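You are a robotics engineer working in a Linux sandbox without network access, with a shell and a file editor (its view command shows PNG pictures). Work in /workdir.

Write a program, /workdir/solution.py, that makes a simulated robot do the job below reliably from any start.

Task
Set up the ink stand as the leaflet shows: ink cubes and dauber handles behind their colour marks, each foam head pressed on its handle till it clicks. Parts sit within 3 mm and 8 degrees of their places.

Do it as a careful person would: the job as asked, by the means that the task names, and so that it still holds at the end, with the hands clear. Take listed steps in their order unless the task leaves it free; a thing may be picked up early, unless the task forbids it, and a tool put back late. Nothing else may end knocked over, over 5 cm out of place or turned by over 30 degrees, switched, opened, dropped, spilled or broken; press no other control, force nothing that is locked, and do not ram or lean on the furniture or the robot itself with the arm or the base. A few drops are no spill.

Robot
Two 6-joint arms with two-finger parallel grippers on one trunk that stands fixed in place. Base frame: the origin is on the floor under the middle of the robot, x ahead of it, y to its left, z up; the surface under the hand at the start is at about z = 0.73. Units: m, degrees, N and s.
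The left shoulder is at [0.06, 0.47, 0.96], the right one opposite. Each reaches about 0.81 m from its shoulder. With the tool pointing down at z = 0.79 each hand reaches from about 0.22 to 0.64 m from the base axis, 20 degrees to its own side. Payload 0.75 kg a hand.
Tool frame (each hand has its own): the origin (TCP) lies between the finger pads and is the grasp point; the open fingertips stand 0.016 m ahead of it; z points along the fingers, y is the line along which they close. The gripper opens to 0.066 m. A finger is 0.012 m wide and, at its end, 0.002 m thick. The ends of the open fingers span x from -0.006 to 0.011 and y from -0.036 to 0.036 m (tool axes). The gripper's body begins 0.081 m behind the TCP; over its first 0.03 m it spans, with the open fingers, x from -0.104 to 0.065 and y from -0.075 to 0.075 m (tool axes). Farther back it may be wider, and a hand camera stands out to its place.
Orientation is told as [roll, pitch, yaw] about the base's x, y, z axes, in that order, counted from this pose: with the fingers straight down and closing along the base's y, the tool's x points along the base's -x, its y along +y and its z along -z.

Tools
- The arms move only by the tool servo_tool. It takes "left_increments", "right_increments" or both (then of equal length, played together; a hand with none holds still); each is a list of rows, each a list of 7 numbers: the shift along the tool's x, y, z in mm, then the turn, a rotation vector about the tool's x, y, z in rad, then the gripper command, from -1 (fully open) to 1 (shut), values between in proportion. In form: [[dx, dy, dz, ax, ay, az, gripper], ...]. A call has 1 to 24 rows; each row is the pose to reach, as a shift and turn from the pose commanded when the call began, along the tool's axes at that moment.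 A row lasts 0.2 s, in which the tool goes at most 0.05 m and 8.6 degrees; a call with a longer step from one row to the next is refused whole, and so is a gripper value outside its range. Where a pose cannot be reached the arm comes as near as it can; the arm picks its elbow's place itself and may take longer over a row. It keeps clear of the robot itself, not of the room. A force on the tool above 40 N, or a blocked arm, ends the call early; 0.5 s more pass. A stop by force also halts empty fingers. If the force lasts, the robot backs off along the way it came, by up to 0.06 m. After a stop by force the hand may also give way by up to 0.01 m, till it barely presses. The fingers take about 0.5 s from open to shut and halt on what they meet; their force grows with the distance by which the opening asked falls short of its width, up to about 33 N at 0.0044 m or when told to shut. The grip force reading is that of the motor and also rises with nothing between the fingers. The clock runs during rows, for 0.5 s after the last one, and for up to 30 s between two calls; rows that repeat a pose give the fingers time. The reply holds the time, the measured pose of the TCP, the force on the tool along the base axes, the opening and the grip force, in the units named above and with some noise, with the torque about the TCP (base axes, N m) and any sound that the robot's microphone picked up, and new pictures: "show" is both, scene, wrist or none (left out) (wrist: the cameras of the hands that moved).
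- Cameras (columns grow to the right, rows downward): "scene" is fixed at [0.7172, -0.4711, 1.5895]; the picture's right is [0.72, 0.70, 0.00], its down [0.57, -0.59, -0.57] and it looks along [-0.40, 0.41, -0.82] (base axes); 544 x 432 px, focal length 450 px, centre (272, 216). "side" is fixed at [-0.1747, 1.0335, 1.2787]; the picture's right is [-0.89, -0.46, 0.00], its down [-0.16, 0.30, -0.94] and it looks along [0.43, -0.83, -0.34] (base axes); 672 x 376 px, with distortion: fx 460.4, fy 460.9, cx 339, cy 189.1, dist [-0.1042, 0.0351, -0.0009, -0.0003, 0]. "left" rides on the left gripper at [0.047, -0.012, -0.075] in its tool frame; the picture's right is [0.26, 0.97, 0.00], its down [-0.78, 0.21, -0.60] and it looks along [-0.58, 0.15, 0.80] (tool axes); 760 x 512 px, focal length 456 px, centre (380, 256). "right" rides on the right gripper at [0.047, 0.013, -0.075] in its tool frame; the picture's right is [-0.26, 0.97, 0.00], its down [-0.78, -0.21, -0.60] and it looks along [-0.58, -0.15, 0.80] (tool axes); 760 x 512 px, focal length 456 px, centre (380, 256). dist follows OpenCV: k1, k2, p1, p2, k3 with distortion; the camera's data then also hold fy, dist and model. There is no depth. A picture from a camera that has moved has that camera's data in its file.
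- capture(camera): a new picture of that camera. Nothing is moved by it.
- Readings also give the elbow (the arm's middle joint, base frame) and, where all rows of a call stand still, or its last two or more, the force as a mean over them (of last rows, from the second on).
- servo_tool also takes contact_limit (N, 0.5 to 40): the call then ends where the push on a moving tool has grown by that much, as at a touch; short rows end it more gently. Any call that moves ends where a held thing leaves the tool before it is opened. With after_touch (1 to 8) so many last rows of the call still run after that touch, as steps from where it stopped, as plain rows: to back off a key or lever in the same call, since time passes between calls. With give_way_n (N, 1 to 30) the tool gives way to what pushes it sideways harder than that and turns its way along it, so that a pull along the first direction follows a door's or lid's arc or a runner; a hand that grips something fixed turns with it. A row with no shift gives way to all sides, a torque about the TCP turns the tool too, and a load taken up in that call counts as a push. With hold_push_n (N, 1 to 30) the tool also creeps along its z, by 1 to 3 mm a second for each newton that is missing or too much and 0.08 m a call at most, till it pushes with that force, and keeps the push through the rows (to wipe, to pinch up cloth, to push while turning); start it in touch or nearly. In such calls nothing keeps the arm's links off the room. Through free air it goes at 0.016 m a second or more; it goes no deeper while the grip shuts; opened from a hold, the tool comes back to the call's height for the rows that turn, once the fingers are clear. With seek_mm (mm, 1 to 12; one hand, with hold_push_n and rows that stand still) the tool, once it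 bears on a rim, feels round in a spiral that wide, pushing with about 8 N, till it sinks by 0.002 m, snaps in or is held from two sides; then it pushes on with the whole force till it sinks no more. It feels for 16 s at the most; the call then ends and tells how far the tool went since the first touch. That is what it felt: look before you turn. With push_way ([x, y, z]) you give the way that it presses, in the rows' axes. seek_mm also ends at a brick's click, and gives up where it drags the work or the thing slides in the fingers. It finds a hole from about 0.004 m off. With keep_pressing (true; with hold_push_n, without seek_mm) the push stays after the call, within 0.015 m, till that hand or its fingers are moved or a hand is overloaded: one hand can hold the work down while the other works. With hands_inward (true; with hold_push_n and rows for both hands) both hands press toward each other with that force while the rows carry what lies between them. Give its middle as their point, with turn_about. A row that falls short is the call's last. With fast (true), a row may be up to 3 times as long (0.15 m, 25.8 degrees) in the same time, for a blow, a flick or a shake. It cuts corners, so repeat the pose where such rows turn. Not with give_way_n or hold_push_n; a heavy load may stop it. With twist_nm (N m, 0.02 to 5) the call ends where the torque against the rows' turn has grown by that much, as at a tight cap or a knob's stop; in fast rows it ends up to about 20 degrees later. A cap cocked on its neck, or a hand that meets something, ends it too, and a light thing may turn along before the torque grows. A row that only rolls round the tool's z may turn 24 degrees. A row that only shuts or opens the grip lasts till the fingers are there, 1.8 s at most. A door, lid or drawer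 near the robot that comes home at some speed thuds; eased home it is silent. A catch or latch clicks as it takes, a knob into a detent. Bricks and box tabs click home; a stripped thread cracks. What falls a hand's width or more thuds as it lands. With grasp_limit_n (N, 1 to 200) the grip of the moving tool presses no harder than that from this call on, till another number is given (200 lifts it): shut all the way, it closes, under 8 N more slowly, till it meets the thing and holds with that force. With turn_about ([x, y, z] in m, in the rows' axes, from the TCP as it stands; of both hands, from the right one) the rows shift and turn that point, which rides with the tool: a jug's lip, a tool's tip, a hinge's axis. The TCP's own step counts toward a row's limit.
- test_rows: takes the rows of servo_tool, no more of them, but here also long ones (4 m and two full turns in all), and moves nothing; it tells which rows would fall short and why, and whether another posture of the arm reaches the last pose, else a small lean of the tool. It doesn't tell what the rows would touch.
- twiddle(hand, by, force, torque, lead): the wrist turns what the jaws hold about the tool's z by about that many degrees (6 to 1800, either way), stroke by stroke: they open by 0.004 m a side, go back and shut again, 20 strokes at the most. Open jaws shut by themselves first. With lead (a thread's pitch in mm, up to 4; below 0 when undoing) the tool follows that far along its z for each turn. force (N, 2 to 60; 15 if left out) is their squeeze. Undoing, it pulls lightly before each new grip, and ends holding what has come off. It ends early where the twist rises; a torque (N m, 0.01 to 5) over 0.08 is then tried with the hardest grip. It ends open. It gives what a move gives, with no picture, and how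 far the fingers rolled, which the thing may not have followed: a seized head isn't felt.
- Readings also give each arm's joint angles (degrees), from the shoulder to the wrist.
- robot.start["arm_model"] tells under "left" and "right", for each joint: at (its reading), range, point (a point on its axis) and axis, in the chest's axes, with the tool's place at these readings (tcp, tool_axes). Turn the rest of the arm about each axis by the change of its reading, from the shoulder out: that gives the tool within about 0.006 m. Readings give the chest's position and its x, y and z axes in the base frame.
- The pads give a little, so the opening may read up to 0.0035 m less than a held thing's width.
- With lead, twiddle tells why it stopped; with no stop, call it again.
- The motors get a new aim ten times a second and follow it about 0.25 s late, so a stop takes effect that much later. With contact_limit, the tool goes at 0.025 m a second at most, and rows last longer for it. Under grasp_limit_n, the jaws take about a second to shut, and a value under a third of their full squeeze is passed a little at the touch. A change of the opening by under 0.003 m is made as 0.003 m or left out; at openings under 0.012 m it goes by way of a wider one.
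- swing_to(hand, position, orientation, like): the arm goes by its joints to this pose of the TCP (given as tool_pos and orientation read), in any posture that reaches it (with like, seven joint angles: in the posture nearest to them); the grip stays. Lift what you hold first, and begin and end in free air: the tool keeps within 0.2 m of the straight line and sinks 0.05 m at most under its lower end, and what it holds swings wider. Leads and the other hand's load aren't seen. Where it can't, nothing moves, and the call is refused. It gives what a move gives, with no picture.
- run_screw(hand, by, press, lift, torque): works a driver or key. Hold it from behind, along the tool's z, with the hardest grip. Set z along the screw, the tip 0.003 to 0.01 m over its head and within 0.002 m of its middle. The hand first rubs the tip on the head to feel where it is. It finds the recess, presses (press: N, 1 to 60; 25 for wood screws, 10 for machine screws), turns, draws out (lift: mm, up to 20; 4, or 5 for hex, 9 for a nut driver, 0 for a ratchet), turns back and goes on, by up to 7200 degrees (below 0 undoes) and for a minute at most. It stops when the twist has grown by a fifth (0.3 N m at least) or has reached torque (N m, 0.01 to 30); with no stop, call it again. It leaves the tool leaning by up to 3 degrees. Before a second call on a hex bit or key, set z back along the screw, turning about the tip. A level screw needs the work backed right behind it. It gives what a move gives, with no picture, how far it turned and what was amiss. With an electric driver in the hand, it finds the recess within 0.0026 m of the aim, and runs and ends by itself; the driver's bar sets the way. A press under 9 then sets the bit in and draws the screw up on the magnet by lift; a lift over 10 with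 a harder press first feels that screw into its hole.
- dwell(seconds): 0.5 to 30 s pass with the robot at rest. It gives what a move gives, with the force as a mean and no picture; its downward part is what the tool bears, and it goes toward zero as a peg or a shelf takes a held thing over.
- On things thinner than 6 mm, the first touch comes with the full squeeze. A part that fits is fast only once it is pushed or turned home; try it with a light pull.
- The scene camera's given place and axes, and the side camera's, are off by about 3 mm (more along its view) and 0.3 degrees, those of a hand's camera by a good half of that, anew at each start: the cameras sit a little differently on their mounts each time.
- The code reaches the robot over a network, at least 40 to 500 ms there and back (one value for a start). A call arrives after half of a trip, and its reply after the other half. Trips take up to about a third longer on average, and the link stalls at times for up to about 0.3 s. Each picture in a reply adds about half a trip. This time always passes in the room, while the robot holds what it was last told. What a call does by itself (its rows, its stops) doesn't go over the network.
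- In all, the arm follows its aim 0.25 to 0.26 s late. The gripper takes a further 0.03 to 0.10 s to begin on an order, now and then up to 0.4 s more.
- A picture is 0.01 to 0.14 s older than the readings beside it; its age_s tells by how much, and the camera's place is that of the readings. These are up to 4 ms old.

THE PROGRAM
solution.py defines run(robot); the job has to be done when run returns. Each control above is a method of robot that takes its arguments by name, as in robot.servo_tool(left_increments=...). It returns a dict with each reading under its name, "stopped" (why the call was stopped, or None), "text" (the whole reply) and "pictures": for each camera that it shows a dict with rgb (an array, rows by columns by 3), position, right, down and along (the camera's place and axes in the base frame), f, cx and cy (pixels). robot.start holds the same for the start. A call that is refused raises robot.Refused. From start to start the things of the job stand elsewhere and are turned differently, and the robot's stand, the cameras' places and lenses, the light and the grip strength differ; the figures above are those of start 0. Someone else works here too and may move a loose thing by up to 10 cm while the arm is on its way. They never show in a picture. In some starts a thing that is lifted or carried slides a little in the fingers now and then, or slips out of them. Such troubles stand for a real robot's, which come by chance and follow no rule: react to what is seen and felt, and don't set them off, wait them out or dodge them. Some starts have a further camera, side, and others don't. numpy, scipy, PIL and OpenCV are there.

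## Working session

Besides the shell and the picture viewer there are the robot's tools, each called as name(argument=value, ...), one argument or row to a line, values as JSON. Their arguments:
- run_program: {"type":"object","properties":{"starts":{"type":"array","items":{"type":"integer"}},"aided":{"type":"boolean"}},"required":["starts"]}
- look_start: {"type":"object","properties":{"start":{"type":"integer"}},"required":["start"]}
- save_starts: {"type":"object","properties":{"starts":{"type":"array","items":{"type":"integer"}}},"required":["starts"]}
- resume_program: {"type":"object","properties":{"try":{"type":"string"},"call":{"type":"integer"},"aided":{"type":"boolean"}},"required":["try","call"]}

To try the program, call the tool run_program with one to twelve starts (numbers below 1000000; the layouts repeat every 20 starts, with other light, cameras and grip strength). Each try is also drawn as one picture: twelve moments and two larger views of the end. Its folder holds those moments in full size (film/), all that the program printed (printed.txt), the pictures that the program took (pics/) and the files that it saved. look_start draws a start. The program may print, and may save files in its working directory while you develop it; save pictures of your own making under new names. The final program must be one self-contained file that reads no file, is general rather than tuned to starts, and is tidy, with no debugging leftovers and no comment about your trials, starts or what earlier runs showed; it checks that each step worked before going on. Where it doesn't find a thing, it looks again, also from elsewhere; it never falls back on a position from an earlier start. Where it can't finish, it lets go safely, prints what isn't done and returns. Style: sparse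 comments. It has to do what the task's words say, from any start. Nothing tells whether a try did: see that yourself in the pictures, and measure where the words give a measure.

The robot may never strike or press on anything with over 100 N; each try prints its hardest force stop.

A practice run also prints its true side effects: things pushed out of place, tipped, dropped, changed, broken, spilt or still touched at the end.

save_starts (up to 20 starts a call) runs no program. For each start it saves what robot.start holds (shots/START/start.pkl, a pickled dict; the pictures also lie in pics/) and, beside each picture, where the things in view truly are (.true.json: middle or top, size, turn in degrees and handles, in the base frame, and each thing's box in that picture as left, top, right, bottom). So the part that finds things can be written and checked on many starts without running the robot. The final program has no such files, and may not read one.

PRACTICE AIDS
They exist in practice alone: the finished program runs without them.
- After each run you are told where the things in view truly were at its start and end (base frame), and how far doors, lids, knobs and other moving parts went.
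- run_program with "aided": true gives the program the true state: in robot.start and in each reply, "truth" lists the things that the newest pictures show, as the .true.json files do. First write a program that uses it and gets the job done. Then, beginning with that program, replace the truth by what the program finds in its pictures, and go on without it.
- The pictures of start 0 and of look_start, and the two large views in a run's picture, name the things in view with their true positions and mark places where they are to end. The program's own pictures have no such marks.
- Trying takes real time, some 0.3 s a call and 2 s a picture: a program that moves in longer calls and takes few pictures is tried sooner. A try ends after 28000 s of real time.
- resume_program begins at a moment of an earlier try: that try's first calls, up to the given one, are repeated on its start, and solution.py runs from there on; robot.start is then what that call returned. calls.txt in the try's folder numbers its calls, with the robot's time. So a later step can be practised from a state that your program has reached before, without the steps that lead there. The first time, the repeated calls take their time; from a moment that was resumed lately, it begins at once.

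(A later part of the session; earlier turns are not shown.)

run_program(
  starts=[450087,420023,410001,430044],
)

```text
start 450087: the program ran to its end; ended at 1179 s after 560 calls; force stops 0; side effects: none; picture: runs/037_start450087/film.png
truly, at the start (base frame, m): ink stand base middle [0.58, -0.02, 0.765], turned -90.0 degrees; dauber rail middle [0.445, -0.02, 0.745], turned -90.0 degrees; ink cube middle [0.429, 0.256, 0.75], turned -83.0 degrees; dauber handle middle [0.532, 0.188, 0.775], turned -90.0 degrees; ink cube middle [0.624, 0.319, 0.75], turned -83.0 degrees; dauber handle middle [0.629, 0.256, 0.775], turned -90.0 degrees; ink cube middle [0.439, 0.321, 0.75], turned -95.0 degrees; dauber handle middle [0.443, 0.189, 0.775], turned -90.0 degrees; ink cube middle [0.529, -0.298, 0.75], turned -82.0 degrees; dauber handle middle [0.621, -0.362, 0.775], turned -90.0 degrees; ink cube middle [0.631, -0.295, 0.75], turned -103.0 degrees; dauber handle middle [0.436, -0.292, 0.775], turned -90.0 degrees; ink cube middle [0.438, -0.359, 0.75], turned -95.0 degrees; dauber handle middle [0.529, -0.359, 0.775], turned -90.0 degrees; foam head middle [0.631, 0.187, 0.751], turned -90.0 degrees; foam head middle [0.524, 0.256, 0.751], turned -90.0 degrees
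truly, at the end (base frame, m): ink stand base middle [0.542, -0.024, 0.765], turned -94.0 degrees; dauber rail middle [0.578, -0.026, 0.781], turned -95.0 degrees; ink cube middle [0.527, 0.092, 0.768], turned -94.0 degrees; dauber handle middle [0.587, 0.088, 0.793], turned -90.0 degrees; ink cube middle [0.523, 0.047, 0.768], turned -95.0 degrees; dauber handle middle [0.583, 0.042, 0.793], turned -77.0 degrees; ink cube middle [0.519, 0.001, 0.768], turned -94.0 degrees; dauber handle middle [0.58, -0.003, 0.793], turned -72.0 degrees; ink cube middle [0.517, -0.044, 0.768], turned -94.0 degrees; dauber handle middle [0.576, -0.049, 0.793], turned -70.0 degrees; ink cube middle [0.513, -0.09, 0.768], turned -94.0 degrees; dauber handle middle [0.572, -0.095, 0.793], turned -68.0 degrees; ink cube middle [0.509, -0.136, 0.768], turned -94.0 degrees; dauber handle middle [0.568, -0.141, 0.793], turned -64.0 degrees; foam head middle [0.587, 0.088, 0.835], turned -92.0 degrees; foam head middle [0.583, 0.042, 0.835], turned -101.0 degrees
the green head is not where it was
no way to take the green head to its place
no way to take the green head to its place
no way to take the green head to its place
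no way to take the green head to its place
Not done: green head

start 420023: the program ran to its end; ended at 1278 s after 660 calls; force stops 0; side effects: none; picture: runs/037_start420023/film.png
truly, at the start (base frame, m): ink stand base middle [0.404, -0.037, 0.765], turned 96.0 degrees; dauber rail middle [0.292, -0.034, 0.745], turned -89.0 degrees; ink cube middle [0.272, 0.242, 0.75], turned -83.0 degrees; dauber handle middle [0.377, 0.175, 0.775], turned -89.0 degrees; ink cube middle [0.467, 0.308, 0.75], turned -83.0 degrees; dauber handle middle [0.473, 0.244, 0.775], turned -89.0 degrees; ink cube middle [0.282, 0.307, 0.75], turned -95.0 degrees; dauber handle middle [0.287, 0.175, 0.775], turned -89.0 degrees; ink cube middle [0.378, -0.31, 0.75], turned -81.0 degrees; dauber handle middle [0.472, -0.373, 0.775], turned -89.0 degrees; ink cube middle [0.481, -0.307, 0.75], turned -102.0 degrees; dauber handle middle [0.285, -0.306, 0.775], turned -89.0 degrees; ink cube middle [0.288, -0.372, 0.75], turned -95.0 degrees; dauber handle middle [0.379, -0.372, 0.775], turned -89.0 degrees; foam head middle [0.475, 0.175, 0.751], turned -89.0 degrees; foam head middle [0.367, 0.243, 0.751], turned -89.0 degrees
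truly, at the end (base frame, m): ink stand base middle [0.404, -0.037, 0.765], turned 96.0 degrees; dauber rail middle [0.368, -0.041, 0.781], turned -84.0 degrees; ink cube middle [0.439, -0.149, 0.768], turned -84.0 degrees; ink cube middle [0.435, -0.103, 0.768], turned -84.0 degrees; ink cube middle [0.43, -0.057, 0.768], turned -84.0 degrees; dauber handle middle [0.371, -0.064, 0.793], turned -95.0 degrees; ink cube middle [0.426, -0.012, 0.768], turned -84.0 degrees; dauber handle middle [0.367, -0.017, 0.793], turned -70.0 degrees; ink cube middle [0.422, 0.033, 0.768], turned -84.0 degrees; dauber handle middle [0.362, 0.028, 0.793], turned -67.0 degrees; ink cube middle [0.417, 0.08, 0.768], turned -84.0 degrees; dauber handle middle [0.358, 0.074, 0.793], turned -49.0 degrees; foam head middle [0.38, -0.156, 0.835], turned -87.0 degrees; foam head middle [0.375, -0.109, 0.835], turned -78.0 degrees; foam head middle [0.371, -0.064, 0.835], turned -147.0 degrees; foam head middle [0.367, -0.017, 0.835], turned -92.0 degrees
the blue cube is not where it was
The ink stand is set up.

start 410001: the program ran to its end; ended at 1029 s after 544 calls; force stops 0; side effects: none; picture: runs/037_start410001/film.png
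truly, at the start (base frame, m): ink stand base middle [0.58, -0.12, 0.765], turned -90.0 degrees; dauber rail middle [0.445, -0.12, 0.745], turned -90.0 degrees; ink cube middle [0.429, 0.156, 0.75], turned -83.0 degrees; dauber handle middle [0.532, 0.088, 0.775], turned -90.0 degrees; ink cube middle [0.624, 0.219, 0.75], turned -83.0 degrees; dauber handle middle [0.63, 0.156, 0.775], turned -90.0 degrees; ink cube middle [0.439, 0.221, 0.75], turned -95.0 degrees; dauber handle middle [0.443, 0.089, 0.775], turned -90.0 degrees; ink cube middle [0.529, -0.398, 0.75], turned -82.0 degrees; dauber handle middle [0.621, -0.462, 0.775], turned -90.0 degrees; ink cube middle [0.631, -0.395, 0.75], turned -103.0 degrees; dauber handle middle [0.436, -0.392, 0.775], turned -90.0 degrees; ink cube middle [0.424, -0.459, 0.75], turned -19.0 degrees; dauber handle middle [0.529, -0.459, 0.775], turned -90.0 degrees; foam head middle [0.631, 0.087, 0.751], turned -90.0 degrees; foam head middle [0.524, 0.156, 0.751], turned -90.0 degrees
truly, at the end (base frame, m): ink stand base middle [0.542, -0.125, 0.765], turned -92.0 degrees; dauber rail middle [0.578, -0.126, 0.781], turned -92.0 degrees; ink cube middle [0.523, -0.009, 0.768], turned -92.0 degrees; dauber handle middle [0.582, -0.01, 0.793], turned -95.0 degrees; ink cube middle [0.521, -0.054, 0.768], turned -92.0 degrees; dauber handle middle [0.581, -0.057, 0.793], turned -82.0 degrees; ink cube middle [0.518, -0.101, 0.768], turned -92.0 degrees; dauber handle middle [0.579, -0.102, 0.793], turned -88.0 degrees; ink cube middle [0.517, -0.147, 0.768], turned -92.0 degrees; dauber handle middle [0.577, -0.149, 0.793], turned -63.0 degrees; ink cube middle [0.516, -0.192, 0.768], turned -92.0 degrees; dauber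 handle middle [0.576, -0.195, 0.793], turned -80.0 degrees; ink cube middle [0.513, -0.239, 0.768], turned -2.0 degrees; dauber handle middle [0.574, -0.24, 0.793], turned -65.0 degrees; foam head middle [0.582, -0.01, 0.835], turned -104.0 degrees; foam head middle [0.581, -0.057, 0.835], turned -104.0 degrees
The ink stand is set up.

start 430044: the program ran to its end; ended at 916 s after 513 calls; force stops 0; side effects: none; picture: runs/037_start430044/film.png
truly, at the start (base frame, m): ink stand base middle [0.524, -0.127, 0.765], turned -89.0 degrees; dauber rail middle [0.389, -0.129, 0.745], turned -89.0 degrees; ink cube middle [0.375, 0.139, 0.75], turned -23.0 degrees; dauber handle middle [0.473, 0.081, 0.775], turned -89.0 degrees; ink cube middle [0.563, 0.213, 0.75], turned -83.0 degrees; dauber handle middle [0.569, 0.15, 0.775], turned -89.0 degrees; ink cube middle [0.378, 0.212, 0.75], turned -95.0 degrees; dauber handle middle [0.383, 0.08, 0.775], turned -89.0 degrees; ink cube middle [0.477, -0.405, 0.75], turned -81.0 degrees; dauber handle middle [0.57, -0.468, 0.775], turned -89.0 degrees; ink cube middle [0.579, -0.401, 0.75], turned -102.0 degrees; dauber handle middle [0.383, -0.401, 0.775], turned -89.0 degrees; ink cube middle [0.387, -0.468, 0.75], turned -94.0 degrees; dauber handle middle [0.477, -0.467, 0.775], turned -89.0 degrees; foam head middle [0.587, 0.09, 0.751], turned -61.0 degrees; foam head middle [0.464, 0.148, 0.751], turned -89.0 degrees
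truly, at the end (base frame, m): ink stand base middle [0.524, -0.127, 0.765], turned -89.0 degrees; dauber rail middle [0.559, -0.126, 0.781], turned -89.0 degrees; ink cube middle [0.498, -0.012, 0.768], turned 0.0 degrees; dauber handle middle [0.558, -0.011, 0.793], turned -96.0 degrees; ink cube middle [0.498, -0.059, 0.768], turned -89.0 degrees; dauber handle middle [0.558, -0.057, 0.793], turned -71.0 degrees; ink cube middle [0.499, -0.104, 0.768], turned -89.0 degrees; dauber handle middle [0.559, -0.103, 0.793], turned -99.0 degrees; ink cube middle [0.5, -0.15, 0.768], turned -89.0 degrees; dauber handle middle [0.56, -0.149, 0.793], turned -63.0 degrees; ink cube middle [0.5, -0.197, 0.768], turned -89.0 degrees; dauber handle middle [0.56, -0.195, 0.793], turned -70.0 degrees; ink cube middle [0.501, -0.241, 0.768], turned -89.0 degrees; dauber handle middle [0.561, -0.242, 0.793], turned -59.0 degrees; foam head middle [0.558, -0.011, 0.835], turned -77.0 degrees; foam head middle [0.558, -0.057, 0.835], turned -104.0 degrees
The ink stand is set up.
```

```bash
cd /workdir && ls && wc -l src/* && cat runs/037_start450087/printed.txt | tail -30 && tail -60 runs/037_start450087/trace.txt
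```

```text
build.sh
dev
pics
runs
shots
solution.py
src
start0
v
  351 src/a_core.py
  267 src/b_things.py
  155 src/c_find.py
  193 src/d_hand.py
  252 src/e_plan.py
  159 src/f_scene.py
  536 src/g_job.py
 1913 total
the green head is not where it was
no way to take the green head to its place
no way to take the green head to its place
no way to take the green head to its place
no way to take the green head to its place
Not done: green head
 540 1110 seated purple head 0.76 89 [-1.1 -0.3  0.7] [ 0.1 -0.1 -0. ] (317, 0.34) sure 0.67
 540 1110 checkpoint 540
 540 1126   way right hand height 210.0 room 20.0
 542 1137   base 0.75 [0.1 0.1 0.1] [ 0.  -0.   0.1] 2
 542 1137   way right hand height 210.0 room 20.0
 544 1140   base 0.73 [0.  0.  0.2] [ 0.  -0.1 -0. ] 2
 544 1141   way right hand height 210.0 room 20.0
 545 1143   way left hand height 210.0 room 20.0
 547 1146   base 0.8 [-0.  -0.1 -0. ] [-0.1 -0.1 -0. ] 2
 547 1147 seated rail 0.55 597 [ 0.1  0.8 -0.2] [ 0.1 -0.2  0. ] None sure 0.44
 547 1147 seated yellow cube 0.72 493 [-0.2 -0.1  0.2] [-0.2 -0.2 -0.1] (75, 0.91) sure 0.56
 547 1147 seated red cube 0.82 263 [ 0.4 -0.5  0.1] [-0.1 -0.6  0.2] (34, 0.98) sure 0.62
 547 1147 seated red handle 0.76 41 [ 0.6 -0.3  0.4] [ 0.4  0.4 -0. ] (30, 1.48) sure 0.61
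 547 1147 seated orange handle 0.65 163 [-0.5 -0.  -0.3] [ 0.2 -0.6 -0. ] (58, 1.43) sure 0.52
 547 1147 seated purple cube 0.8 167 [0.2 0.5 0.1] [-0.1 -0.6 -0. ] (326, 0.48) sure 0.65
 547 1147 seated blue handle 0.59 164 [-0.2  0.3 -0.8] [ 0.1 -0.9  0. ] (262, 0.54) sure 0.47
 547 1147 seated purple handle 0.69 123 [-0.5  0.2 -0.4] [ 0.  -0.3 -0. ] (324, 0.67) sure 0.54
 547 1148 seated blue cube 0.83 274 [0.7 0.7 0. ] [-0.  -0.6  0.1] (250, 0.57) sure 0.64
 547 1148 seated orange cube 0.71 354 [-0.1  0.   0. ] [-0.1 -0.2 -0.2] (55, 1.15) sure 0.54
 547 1148 seated orange head 0.72 181 [-0.3  0.2  0.4] [0.1 0.1 0. ] (48, 0.67) sure 0.59
 547 1148 seated green cube 0.81 412 [ 0.7  0.7 -0. ] [ 0.1 -0.3 -0.1] (140, 0.54) sure 0.61
 547 1148 seated green handle 0.69 228 [ 0.4  0.3 -0.2] [ 0.2 -0.6 -0. ] (126, 0.51) sure 0.57
 547 1148 seated purple head 0.69 179 [-0.5  0.2 -0.1] [ 0.1 -0.2  0. ] (318, 0.35) sure 0.64
 547 1148 seated blue head 0.73 181 [-0.5  0.3  0.2] [ 0.2 -0.   0. ] (258, 0.34) sure 0.65
 547 1148 seated yellow handle 0.7 144 [ 0.6  1.  -0.3] [-0.2 -0.3  0. ] (79, 1.58) sure 0.6
 547 1148 seated yellow head 0.74 141 [0.6 1.  0.4] [0.5 0.1 0. ] (73, 0.63) sure 0.58
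 547 1148 seated red head 0.0 0 [0. 0. 0.] [0. 0. 0.] None sure -0.15
 547 1148   way left hand height 210.0 room 20.0
 549 1152 seated red head 0.76 90 [-0.3  0.1  0.6] [-0.  -0.4  0. ] (27, 0.77) sure 0.69
 549 1152 checkpoint 549
 549 1168   way left hand height 210.0 room 20.0
 551 1180   base 0.8 [-0. -0.  0.] [-0.2 -0.1  0. ] 2
 551 1180   way left hand height 210.0 room 20.0
 553 1184   base 0.74 [ 0.  -0.1 -0.1] [-0. -0.  0.] 2
 553 1184   way left hand height 202.0 room 20.0
 555 1187 seated rail 0.52 653 [ 0.   0.8 -0.1] [-0.  -0.2 -0.2] None sure 0.46
 555 1187 seated yellow cube 0.87 259 [-0.1 -0.   0.1] [ 0.2  0.1 -0. ] (79, 1.25) sure 0.64
 555 1187 seated red cube 0.9 167 [ 0.5 -0.5 -0.1] [-0.2 -0.3 -0.1] (30, 1.07) sure 0.69
 555 1187 seated red handle 0.7 164 [ 0.6  0.1 -0.3] [ 0.2 -0.  -0. ] (30, 1.45) sure 0.61
 555 1187 seated orange handle 0.69 210 [-0.1  0.1 -0.1] [0.3 0.1 0. ] (59, 1.57) sure 0.56
 555 1187 seated purple cube 0.88 278 [ 0.2  0.2 -0.5] [-0.  0.  0.] (319, 0.72) sure 0.72
 555 1188 seated blue handle 0.68 119 [-0.5  0.6 -0.3] [-0.8 -0.5 -0. ] (249, 0.67) sure 0.57
 555 1188 seated purple handle 0.0 0 [0. 0. 0.] [0. 0. 0.] None sure -0.15
 555 1188 seated blue cube 0.88 344 [ 0.7  0.6 -0.2] [ 0.1 -0.1  0.1] (250, 0.56) sure 0.69
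 555 1188 seated orange cube 0.89 215 [ 0.   0.1 -0.1] [-0. -0. -0.] (58, 1.27) sure 0.67
 555 1188 seated orange head 0.82 268 [-0.2  0.2  0.1] [ 0.2 -0.2 -0. ] (49, 0.81) sure 0.72
 555 1188 seated green cube 0.87 343 [ 0.8  0.7 -0.2] [ 0.4 -0.1  0. ] (134, 0.49) sure 0.69
 555 1188 seated green handle 0.74 222 [0.2 0.4 0.1] [-0.3 -0.4  0. ] (133, 0.67) sure 0.64
 555 1188 seated purple head 0.0 0 [0. 0. 0.] [0. 0. 0.] None sure -0.15
 555 1188 seated blue head 0.83 90 [ 0.3 -0.1 -0.4] [ 0.2  0.3 -0. ] (255, 0.44) sure 0.71
 555 1188 seated yellow handle 0.7 219 [ 0.9  1.2 -0.4] [-0.3 -0.1  0. ] (79, 1.7) sure 0.6
 555 1188 seated yellow head 0.86 129 [0.5 1.5 0.7] [ 0.5 -0.   0. ] (76, 1.02) sure 0.74
 555 1188 seated red head 0.75 228 [0.2 0.2 0.2] [ 0. -0. -0.] (28, 0.84) sure 0.68
 555 1188   way left hand height 208.4 room 20.0
 556 1192   way right hand height 210.0 room 20.0
 558 1195   base 0.76 [-0.1  0.2  0. ] [-0.1  0.  -0.1] 2
 558 1196 seated purple handle 0.52 62 [-1.  -0.2  0.2] [ 0.  -0.5 -0. ] None sure 0.41
 558 1196 seated purple head 0.75 89 [-1.2 -0.5  1. ] [ 0.1 -0.2  0. ] (317, 0.35) sure 0.66
 558 1196   way left hand height 270.0 room 26.9
 559 1197   way right hand height 211.1 room 20.0
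```

```bash
cd /workdir && cat src/e_plan.py
```

```text
# ---------------------------------------------------------------- planning grasps and ways

def lattice(*spans, step):
    return np.array(list(itertools.product(*(np.linspace(a, b, int((b - a) / step + 1.99)) for a, b in spans))))


# The gripper's body is a cross: the finger rail, a block ahead of it and the camera's stalk behind.
BODY = MM * np.vstack([lattice((-32, 32), (-75, 75), (-79, -79), step=10),
                       lattice((-112, 60), (-26, 26), (-86, -86), step=10),
                       lattice((-120, 45), (-45, 45), (-115, -115), step=22)])
CAMERA = MM * lattice((-12, 12), (-12, 12), (-20, 0), step=11)


@functools.lru_cache
def hand_points(hand, width):
    """Points on the hand in its tool frame, with the room that each should have."""
    d = np.arange(0, 97, 4.0)
    x0, x1, y = np.maximum(-6 - 0.36 * d, -30), np.minimum(11 + 0.27 * d, 30), np.minimum(2 + 0.36 * d, 26)
    jaws = MM * np.vstack([np.c_[x0 + s * (x1 - x0), side * (width / MM / 2 + t * y), 16 - d] for side in (-1, 1)
                           for s, t in ((0, 0), (1, 0), (0, 1), (0.33, 1), (0.67, 1), (1, 1))])
    P = np.vstack([jaws, BODY, apply(hand.cal.nominal_mount, CAMERA)])
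    return P, np.clip(-0.06 * P[:, 2], 0, 0.005)


@functools.cache
def load_points(shape):
    P = np.vstack([c + lattice(*zip(-h, h), step=0.011) for c, h in zip(shape.centres, shape.halves)])
    return P[shape.distance(P) < 0.002]


def clearance(P, things, most=0.025):
    d, low, high = np.full(P.shape[:-1], most), P.reshape(-1, 3).min(0) - most, P.reshape(-1, 3).max(0) + most
    for thing in things:
        corners = thing.corners
        if (corners.max(0) > low).all() and (corners.min(0) < high).all():
            d = np.minimum(d, thing.distance(P, most))
    return d


def twins(shape, T):
    """Poses of the shape that look like T."""
    return [T @ flat_pose(0, 0, 0, a) for a in np.arange(0, 2 * np.pi - 1e-6, shape.period or 20 * DEG)]


def nearest_twin(shape, T, to):
    turn = yaw_of(inv(T) @ to)
    return T @ flat_pose(0, 0, 0, turn - (wrap(turn, shape.period) if shape.period else 0))


@dataclass
class Hold:
    """How a shape is taken and put in (mm)."""
    point: tuple  # where the pads go
    depth: float  # how far the fingertips reach past that point
    width: float
    gaps: tuple  # opening beyond the width, when taking and when letting go
    entry: float  # how deep it goes into its place
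    shifts: tuple = (0,)
    headings: tuple = (0,)


HOLDS = {
    BASE: Hold((0, POCKET_Y, 22.5), 3, 12.4, (16, 14), 0, shifts=(0, -46, 46), headings=(90, 270)),
    RAIL: Hold((0, 0, 7), 4.5, 32, (24, 16), PIN_TOP - POST, shifts=(0, -25, 25, -50, 50, -75, 75, -100, 100)),
    HANDLE: Hold((0, 0, 64), 9, 24, (24, 12), POST + RAIL_HEIGHT - FLOOR),
    HEAD: Hold((0, 0, 7), 4.5, 26.8, (24, 10), PEG_TOP - COLLAR),
    CUBE: Hold((0, 0, 17), 6, 32, (22, 8), DECK - FLOOR)}
TILTS = (0, 8, -8, 15, -15, 21, -22, 26, -30, 30, 34, 38)
APPROACH = 0.04


@dataclass
class Plan:
    hand: Hand
    grasp: np.ndarray  # the tool in the thing's frame
    width: float
    start: np.ndarray  # the thing where it is taken
    end: np.ndarray  # and where it is put
    cost: float


@functools.cache
def grasps(shape):
    """Tool poses in the shape's frame, each with its cost."""
    hold, found = HOLDS[shape], []
    for tilt, shift, heading in itertools.product(TILTS, hold.shifts, hold.headings):
        grasp = pose(MM * np.add(hold.point, (shift, 0, 0)), tool_axes(heading * DEG, tilt * DEG))
        grasp = grasp @ pose(MM * np.array([-2.5, 0, hold.depth - 16]))
        if hold.depth < 7:
            grasp = shifted(grasp, EZ * MM * (8.5 * abs(np.sin(tilt * DEG)) - hold.depth * (1 - np.cos(tilt * DEG))))
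        found.append(((tilt / 20) ** 2 + (shift / 65) ** 2, grasp))
    return sorted(found, key=lambda g: g[0])


def pose_cost(hand, scene, thing, poses, width):
    """Cost of passing these tool poses around the thing; infinite if out of reach or too tight."""
    stretch = max(hand.stretch(T) for T in poses)
    q = hand.joints(poses[0]) if stretch < REACH - 0.005 else None
    if q is None or abs(q[5]) > 160 * DEG or any(hand.joints(T, q) is None for T in poses[1:]):
        return np.inf
    P, margin = hand_points(hand, width)
    W, body, margin = np.array([apply(T, P) for T in poses]), P[:, 2] < -0.045, margin * scene.caution
    room = min((scene.clearance(W, [thing]) - margin).min(), (clearance(W[0, body], [thing]) - margin[body]).min(),
               W[0, body, 2].min() - 0.005)
    if room < 0.001:
        return np.inf
    wants = (0.012 - room) / 0.007, (stretch - REACH + 0.025) / 0.011, 1.5 - hand.leeway(q) / (2 * DEG), abs(q[5]) / 3
    return np.sum(np.maximum(wants, 0) ** 2)


def take_cost(hand, scene, thing, grasp, T):
    """The cost of taking the thing at T, and the opening to do it with."""
    hold, tool, best = HOLDS[thing.shape], T @ grasp, (np.inf, 0)
    poses = [tool, tool @ pose(-EZ * APPROACH), shifted(tool, EZ * 0.04)]
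    for share, extra in ((1, 0), (0.6, 1.5), (0.35, 4)):
        if extra < best[0]:
            width = (hold.width + share * hold.gaps[0]) * MM
            cost = pose_cost(hand, scene.without(thing), Thing(thing.shape, T), poses, width)
            best = min(best, (extra + cost, width))
    return best


def put_cost(hand, scene, thing, grasp, T):
    hold, tool = HOLDS[thing.shape], T @ grasp
    poses = [tool, shifted(tool, EZ * (hold.entry * MM + 0.015))]
    return pose_cost(hand, scene.without(thing), Thing(thing.shape, T), poses, (hold.width + hold.gaps[1]) * MM)


def plan_move(hands, scene, thing, start, goal, limit=np.inf):
    """The cheapest way for one hand to take the thing at the start and put it at the goal."""
    best = None
    for (cost, grasp), hand in itertools.product(grasps(thing.shape), hands):
        if cost >= limit:
            break
        puts = [(put_cost(hand, scene, thing, grasp, T), T) for T in twins(thing.shape, goal)]
        puts = [put for put in puts if cost + put[0] < limit]
        for T in twins(thing.shape, start) if puts else []:
            take, width = take_cost(hand, scene, thing, grasp, T)
            for put, end in puts:
                total = cost + take + put + (yaw_of(end @ inv(T)) / (1.0 if thing.shape.period else 2.5)) ** 2
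                if total < limit:
                    limit, best = total, Plan(hand, grasp, width, T, end, total)
    return best


def free_spots(scene, thing, step=0.03):
    """Upright poses on the mat with room all round."""
    (low, high), yaw = scene.bounds, yaw_of(scene.base.T)
    spots = [flat_pose(x, y, 0, yaw + turn) for x, y in lattice(*zip(low + 0.018, high - 0.018), step=step)
             for turn in ((0, 45 * DEG) if thing.shape is CUBE else (0,))]
    W = np.array([apply(T, load_points(thing.shape)) for T in spots])
    inside = ((W[..., :2] > low - 0.003) & (W[..., :2] < high + 0.003)).all((1, 2))
    return list(itertools.compress(spots, inside & (scene.clearance(W, [thing]).min(1) > 0.02)))


def plan_step(hands, scene, thing, handicaps):
    """The move that takes the thing to its place, or the first of two by way of a free spot on the mat."""
    def strain(hand, T):
        return max(hand.stretch(pose(T[:3, 3], DOWN)) - 0.54, 0)

    best, limit, goal = None, np.inf, scene.place_of(thing)
    for hand in hands:
        extra = handicaps.get(hand, 0)
        if plan := plan_move([hand], scene, thing, thing.T, goal, limit - extra):
            best, limit = plan, plan.cost + extra
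    limit -= 2
    spots = free_spots(scene, thing) if limit > 1 else []
    for first, second in itertools.product(hands, repeat=2):
        extra = handicaps.get(second, 0)
        spots.sort(key=lambda T: strain(first, T) ** 2 + strain(second, T) ** 2
                   + 0.01 * (norm((T - thing.T)[:2, 3]) ** 2 + norm((T - goal)[:2, 3]) ** 2))
        for spot in spots[:6]:
            rest = plan_move([second], scene, thing, spot, goal, limit - extra)
            if plan := rest and plan_move([first], scene, thing, thing.T, spot, limit - extra - rest.cost):
                best, limit = plan, plan.cost + rest.cost + extra
    return best


def plan_put(hand, scene, thing, grasp, goals):
    """Of these goals and their twins, the one that suits this hold best."""
    here = hand.tool @ inv(grasp)
    ends = [T for goal in goals for T in twins(thing.shape, goal)]
    costs = [put_cost(hand, scene, thing, grasp, T) + norm(diff(T, here) * (5, 5, 5, 0.7, 0.7, 0.7)) ** 2 for T in ends]
    return ends[np.argmin(costs)] if ends and min(costs) < np.inf else None


def plan_drag(hands, scene):
    """A short shift of the base, if that makes its places much easier to reach."""
    def effort(T):
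        other = copy.copy(scene)
        other.things = [Thing(BASE, T)]
        parts = [Thing(shape, None, colour) for shape in (HEAD, CUBE) for colour in range(6)]
        other.things += [Thing(HEAD, other.place_of(part)) for part in parts[:6]]
        total = 0
        for part in parts:
            goal, best = other.place_of(part), 20
            clear = other.without(other.things[1 + part.colour]) if part.shape is HEAD else other
            for (cost, grasp), hand in itertools.product(grasps(part.shape), hands):
                if cost < best:
                    best = min(best, cost + min(put_cost(hand, clear, part, grasp, T) for T in twins(part.shape, goal)))
            total += max(best - 2, 0)
        return total

    base, best = scene.base, None
    rails = [t for t in scene.things if t.shape is RAIL and not t.seated]
    limit = effort(base.T) - 4
    trace('effort', round(limit + 4, 1))  #D
    for length, way in itertools.product((0.025, 0.042), np.arange(90, 271, 45) * DEG) if limit > 0 else []:
        goal = pose(scene.home + rot(EZ * way) @ EX * length, base.T[:3, :3])
        W = apply(goal, load_points(BASE))
        if scene.clearance(W, scene.stand).min() > 0.01 and clearance(W, rails, 0.04).min() > 0.028:
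            total = effort(goal)
            plan = total < limit and plan_move(hands, scene, base, base.T, goal)
            trace('  drag', mm(length), deg(way), round(total, 1), plan and round(plan.cost, 1))  #D
            if plan:
                best, limit = plan, total
    return best


def plan_way(hand, scene, goal, load=None):
    """Joint readings that lead up, across and down to the goal, as low as is safe."""
    P, margin = hand_points(hand, hand.width)
    if load is not None:
        L = apply(inv(hand.tool) @ load.T, load_points(load.shape))
        P, margin = np.vstack([P, L]), np.r_[margin, np.zeros(len(L))]
    here, last, best = hand.tool, hand.joints(goal), (0.003, None)
    if last is None:
        raise Trouble(f'the {hand} cannot reach')
    lowest = min(here[2, 3], goal[2, 3])
    if norm((here - goal)[:2, 3]) > 0.05:  # keep above the loose parts, wherever they may have got to
        tallest = max([t.shape.high[2] for t in scene.things if not t.seated and t is not load] + [0])
        lowest = max(lowest, tallest + 0.012 + here[2, 3] - apply(here, P[P[:, 2] > -0.02])[:, 2].min())
    for height in lowest + np.arange(0, 0.2, 0.01):
        up, down = hand.rise(here, hand.q, height), hand.rise(goal, last, height)
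        count = int(np.abs(up[-1] - down[-1]).max() / (2 * DEG)) + 2
        across = np.linspace(up[-1], down[-1], count)
        poses = [hand.slack @ hand.cal.tool(q) for q in across]
        W = np.array([apply(T, P) for T in poses])
        way = np.r_[0, np.cumsum(norm(np.diff(W, axis=0), axis=-1).max(1))]
        wanted = np.clip(0.004 + 0.2 * np.minimum(way, way[-1] - way + 0.02), 0, 0.012)
        room = np.minimum(scene.clearance(W, [load]), W[..., 2]) - margin
        room = (room.min(1) - wanted).min() + 0.012
        if room > best[0]:
            best = room, [*up[1:], *across[1:-1], *down[::-1]]
        if room >= 0.012:
            break
    if best[1] is None:
        raise Trouble(f'the {hand} finds no free way')
    trace('  way', hand, 'height', mm(height), 'room', mm(best[0]))  #D
    return best[1]
```

```bash
cd /workdir && cat src/f_scene.py
```

```text
# ---------------------------------------------------------------- what is where

STAGES = [[(RAIL, None)]] + [[(shape, colour) for colour in range(6)] for shape in (HANDLE, HEAD, CUBE)]
TRUNK_AHEAD, TRUNK_BELOW = 0.122, 0.124  # the trunk's upper front edge, from the shoulders


class Scene:
    def __init__(self, hands):
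        self.hands, self.things, self.clues = hands, [], []
        self.bounds = self.home = None
        self.caution = 1.0  # share of the usual room that the hand keeps

    def get(self, shape, colour=None):
        return next((t for t in self.things if t.shape is shape and t.colour == colour), None)

    @property
    def base(self):
        return self.get(BASE)

    @property
    def stand(self):
        return [t for t in self.things if t.seated or t.shape is BASE]

    def without(self, thing):
        other = copy.copy(self)
        other.things = [t for t in self.things if t is not thing]
        return other

    def cramped(self):
        other = copy.copy(self)
        other.caution = 0.0
        return other

    def place_of(self, thing):
        if thing.shape is RAIL:
            return self.base.T @ pose(MM * np.array([0, RAIL_Y, POST]))
        y, z = {HANDLE: (RAIL_Y, FLOOR), HEAD: (RAIL_Y, FLOOR + COLLAR), CUBE: (POCKET_Y, FLOOR)}[thing.shape]
        return self.base.T @ pose(MM * np.array([SLOTS[thing.colour], y, z]))

    def taker(self, thing):
        """The part that the thing goes into or onto."""
        return {HANDLE: self.get(RAIL), HEAD: self.get(HANDLE, thing.colour)}.get(thing.shape, self.base)

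    def ready(self, thing):
        return self.taker(thing) in self.stand

    def move_base(self, T):
        change = T @ inv(self.base.T)
        for thing in self.stand:
            thing.T = change @ thing.T

    def clearance(self, P, spared=()):
        """Distance to the things, to the robot's trunk, and to the leaflet and whatever stands beside the mat."""
        d = clearance(P, [t for t in self.things if t not in spared])
        x, y, z = np.moveaxis(P, -1, 0)
        a, b = (hand.shoulder for hand in self.hands)
        ahead = (P - a) @ unit(np.cross(a - b, EZ))
        d = np.minimum(d, np.maximum(ahead - TRUNK_AHEAD, z - (a[2] + b[2]) / 2 + TRUNK_BELOW))
        if self.bounds is not None:
            (_, right), (far, left) = self.bounds
            d = np.minimum(d, 0.87 * (far + 0.045 + 0.55 * z - x))
            d = np.minimum(d, np.maximum(np.minimum(y - right, left - y) + 0.075, z - 0.085))
        return d

    def name_colours(self, shape):
        """Share out the colours that are still open among the loose parts of this shape."""
        parts = [t for t in self.things if t.shape is shape and not t.seated]
        colours = sorted(set(range(6)) - {t.colour for t in self.things if t.shape is shape and t.seated})
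        misfit = np.array([[3 if p.paint is None else min(hue_misfit(p.paint, k), 20) for k in colours] for p in parts])
        for part in parts:
            part.colour = None
        if parts and colours:
            pairs = list(zip(*linear_sum_assignment(misfit + [[6 * (1 - p.score)] for p in parts])))
            for i, k in pairs:
                if misfit[i, k] < 2.5:
                    parts[i].colour = colours[k]
            if all(self.get(shape, k) for k in colours):
                self.things = [t for t in self.things if t not in parts or t.colour is not None]

    def missing(self):
        return [key for key in itertools.chain(*STAGES) if self.get(*key) is None]

    def find(self, views, area):
        """Add the missing things that these views show, in their places or loose in the area."""
        self.things = [t for t in self.things if t.colour is not None or t.shape in (BASE, RAIL)]
        for shape, colour in self.missing():
            thing = Thing(shape, np.eye(4), colour)
            if self.ready(thing) and self.sight_seated(thing, views):
                self.things.append(thing)
        if self.get(RAIL) is None:
            self.things += filter(None, [find_rail(views, self.things)])
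        shapes = [shape for shape in TELLING if shape in dict(self.missing())]
        self.things += find_parts(views, self.things, shapes, area, 8 + len(self.missing()))
        for shape in TELLING:
            self.name_colours(shape)

    def sight_base(self, view):
        """Follow the base, and correct the camera by it where the grid does not; False if it is not where it was."""
        seen, others = copy.copy(self.base), self.without(self.base).things
        if len(visible_edges(seen, view, others)[0]) < 70:
            return True
        snug = stiffness((0.6, 0.6, 0.4 if view.firm else 0.6), (0.12, 0.12, 0.15))
        quality, _ = fit(seen, [view], others, snug, 0.002)
        if quality < 0.66:
            other = copy.copy(self.base)
            search(other, [view], others, square(0.009, 0.001), np.arange(-3, 3.1, 0.5) * DEG, 2.5)
            better, _ = fit(other, [view], others, stiffness((4, 4, 0.4), (0.12, 0.12, 1.5)), 0.002)
            if better > max(quality + 0.14, 0.62):
                quality, seen = better, other
        trace('  base', round(quality, 2), mm(diff(seen.T, self.base.T)[:3]), deg(diff(seen.T, self.base.T)[3:]), int(view.locked) + int(view.firm))  #D
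        if quality > 0.5:
            level = flat_pose(*seen.T[:2, 3], 0, yaw_of(seen.T)) if view.firm else self.base.T
            view.T = level @ inv(seen.T) @ view.T
            self.move_base(level)
        return quality > 0.38

    def sight_seated(self, thing, views):
        """Whether the views show the thing in its place; if so, it is noted there."""
        goal = nearest_twin(thing.shape, self.place_of(thing), thing.T)
        guesses, others = [Thing(thing.shape, goal) for _ in range(3)], self.without(thing).things
        views, snug = facing(views, guesses[0].middle, -150), stiffness(1.5, (0.6, 0.6, 1 if thing.shape.period else 0))
        fits = [fit(seen, views, others, snug, reach) for seen, reach in zip(guesses, (0.001, 0.002, 0.003))]
        (quality, count), seen = max(zip(fits, guesses), key=lambda f: f[0])
        top = pose(MM * np.array(HOLDS[thing.shape].point))
        off, hue = diff(seen.T @ top, goal @ top), None if thing.shape is RAIL else paint(seen, views, others)
        surety = quality * min(count / 45, 1) - 0.5 * laid_bare(self.taker(thing) or self.base, views, others, seen)
        if quality > 0.3 or len(views) < 2: trace('seated', thing, round(quality, 2), count, mm(off[:3]), deg(off[3:]), None if hue is None else (int(np.angle(hue) / DEG % 360), round(abs(hue), 2)), 'sure', round(surety, 2))  #D
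        if (surety < 0.3 or norm(off[:2]) > 0.0028 or norm(off[3:]) > 5 * DEG
                or abs(off[2]) > (0.0045 if thing.shape is HEAD else 0.0022)
                or hue is not None and (abs(hue) < 0.12 or hue_misfit(hue, thing.colour) > 6)):
            return False
        thing.T, thing.seated, thing.proud = shifted(goal, off[:3] * (0.7, 0.7, 0)), True, off[2]
        return True

    def revise(self, view, spared=()):
        """Forget the things that should be plain in the view and are not; gives where they were."""
        gone = []
        for thing in self.things:
            if thing.shape is BASE or thing in spared or not facing([view], thing.middle, -150):
                continue
            others = self.without(thing).things
            count = len(visible_edges(thing, view, others)[0])
            share = count / max(len(visible_edges(thing, view, others if thing.seated else [], unhidden)[0]), 1)
            if count < 40 or share < (0.25 if thing.shape is RAIL else 0.6) or unit(view.eye - thing.middle)[2] < 0.5:
                continue
            seen = copy.copy(thing)
            quality, _ = fit(seen, [view], others, stiffness((2, 2, 0), (0, 0, 3)), 0.003)
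            if quality < 0.45: trace('  doubt', thing, round(quality, 2), count, mm(diff(seen.T, thing.T)[:2]))  #D
            if quality < 0.3:
                gone.append(thing)
        for thing in gone:
            self.forget(thing)
        return gone

    def forget(self, thing):
        self.things = self.without(thing).things
        self.clues.append(thing.middle)
```

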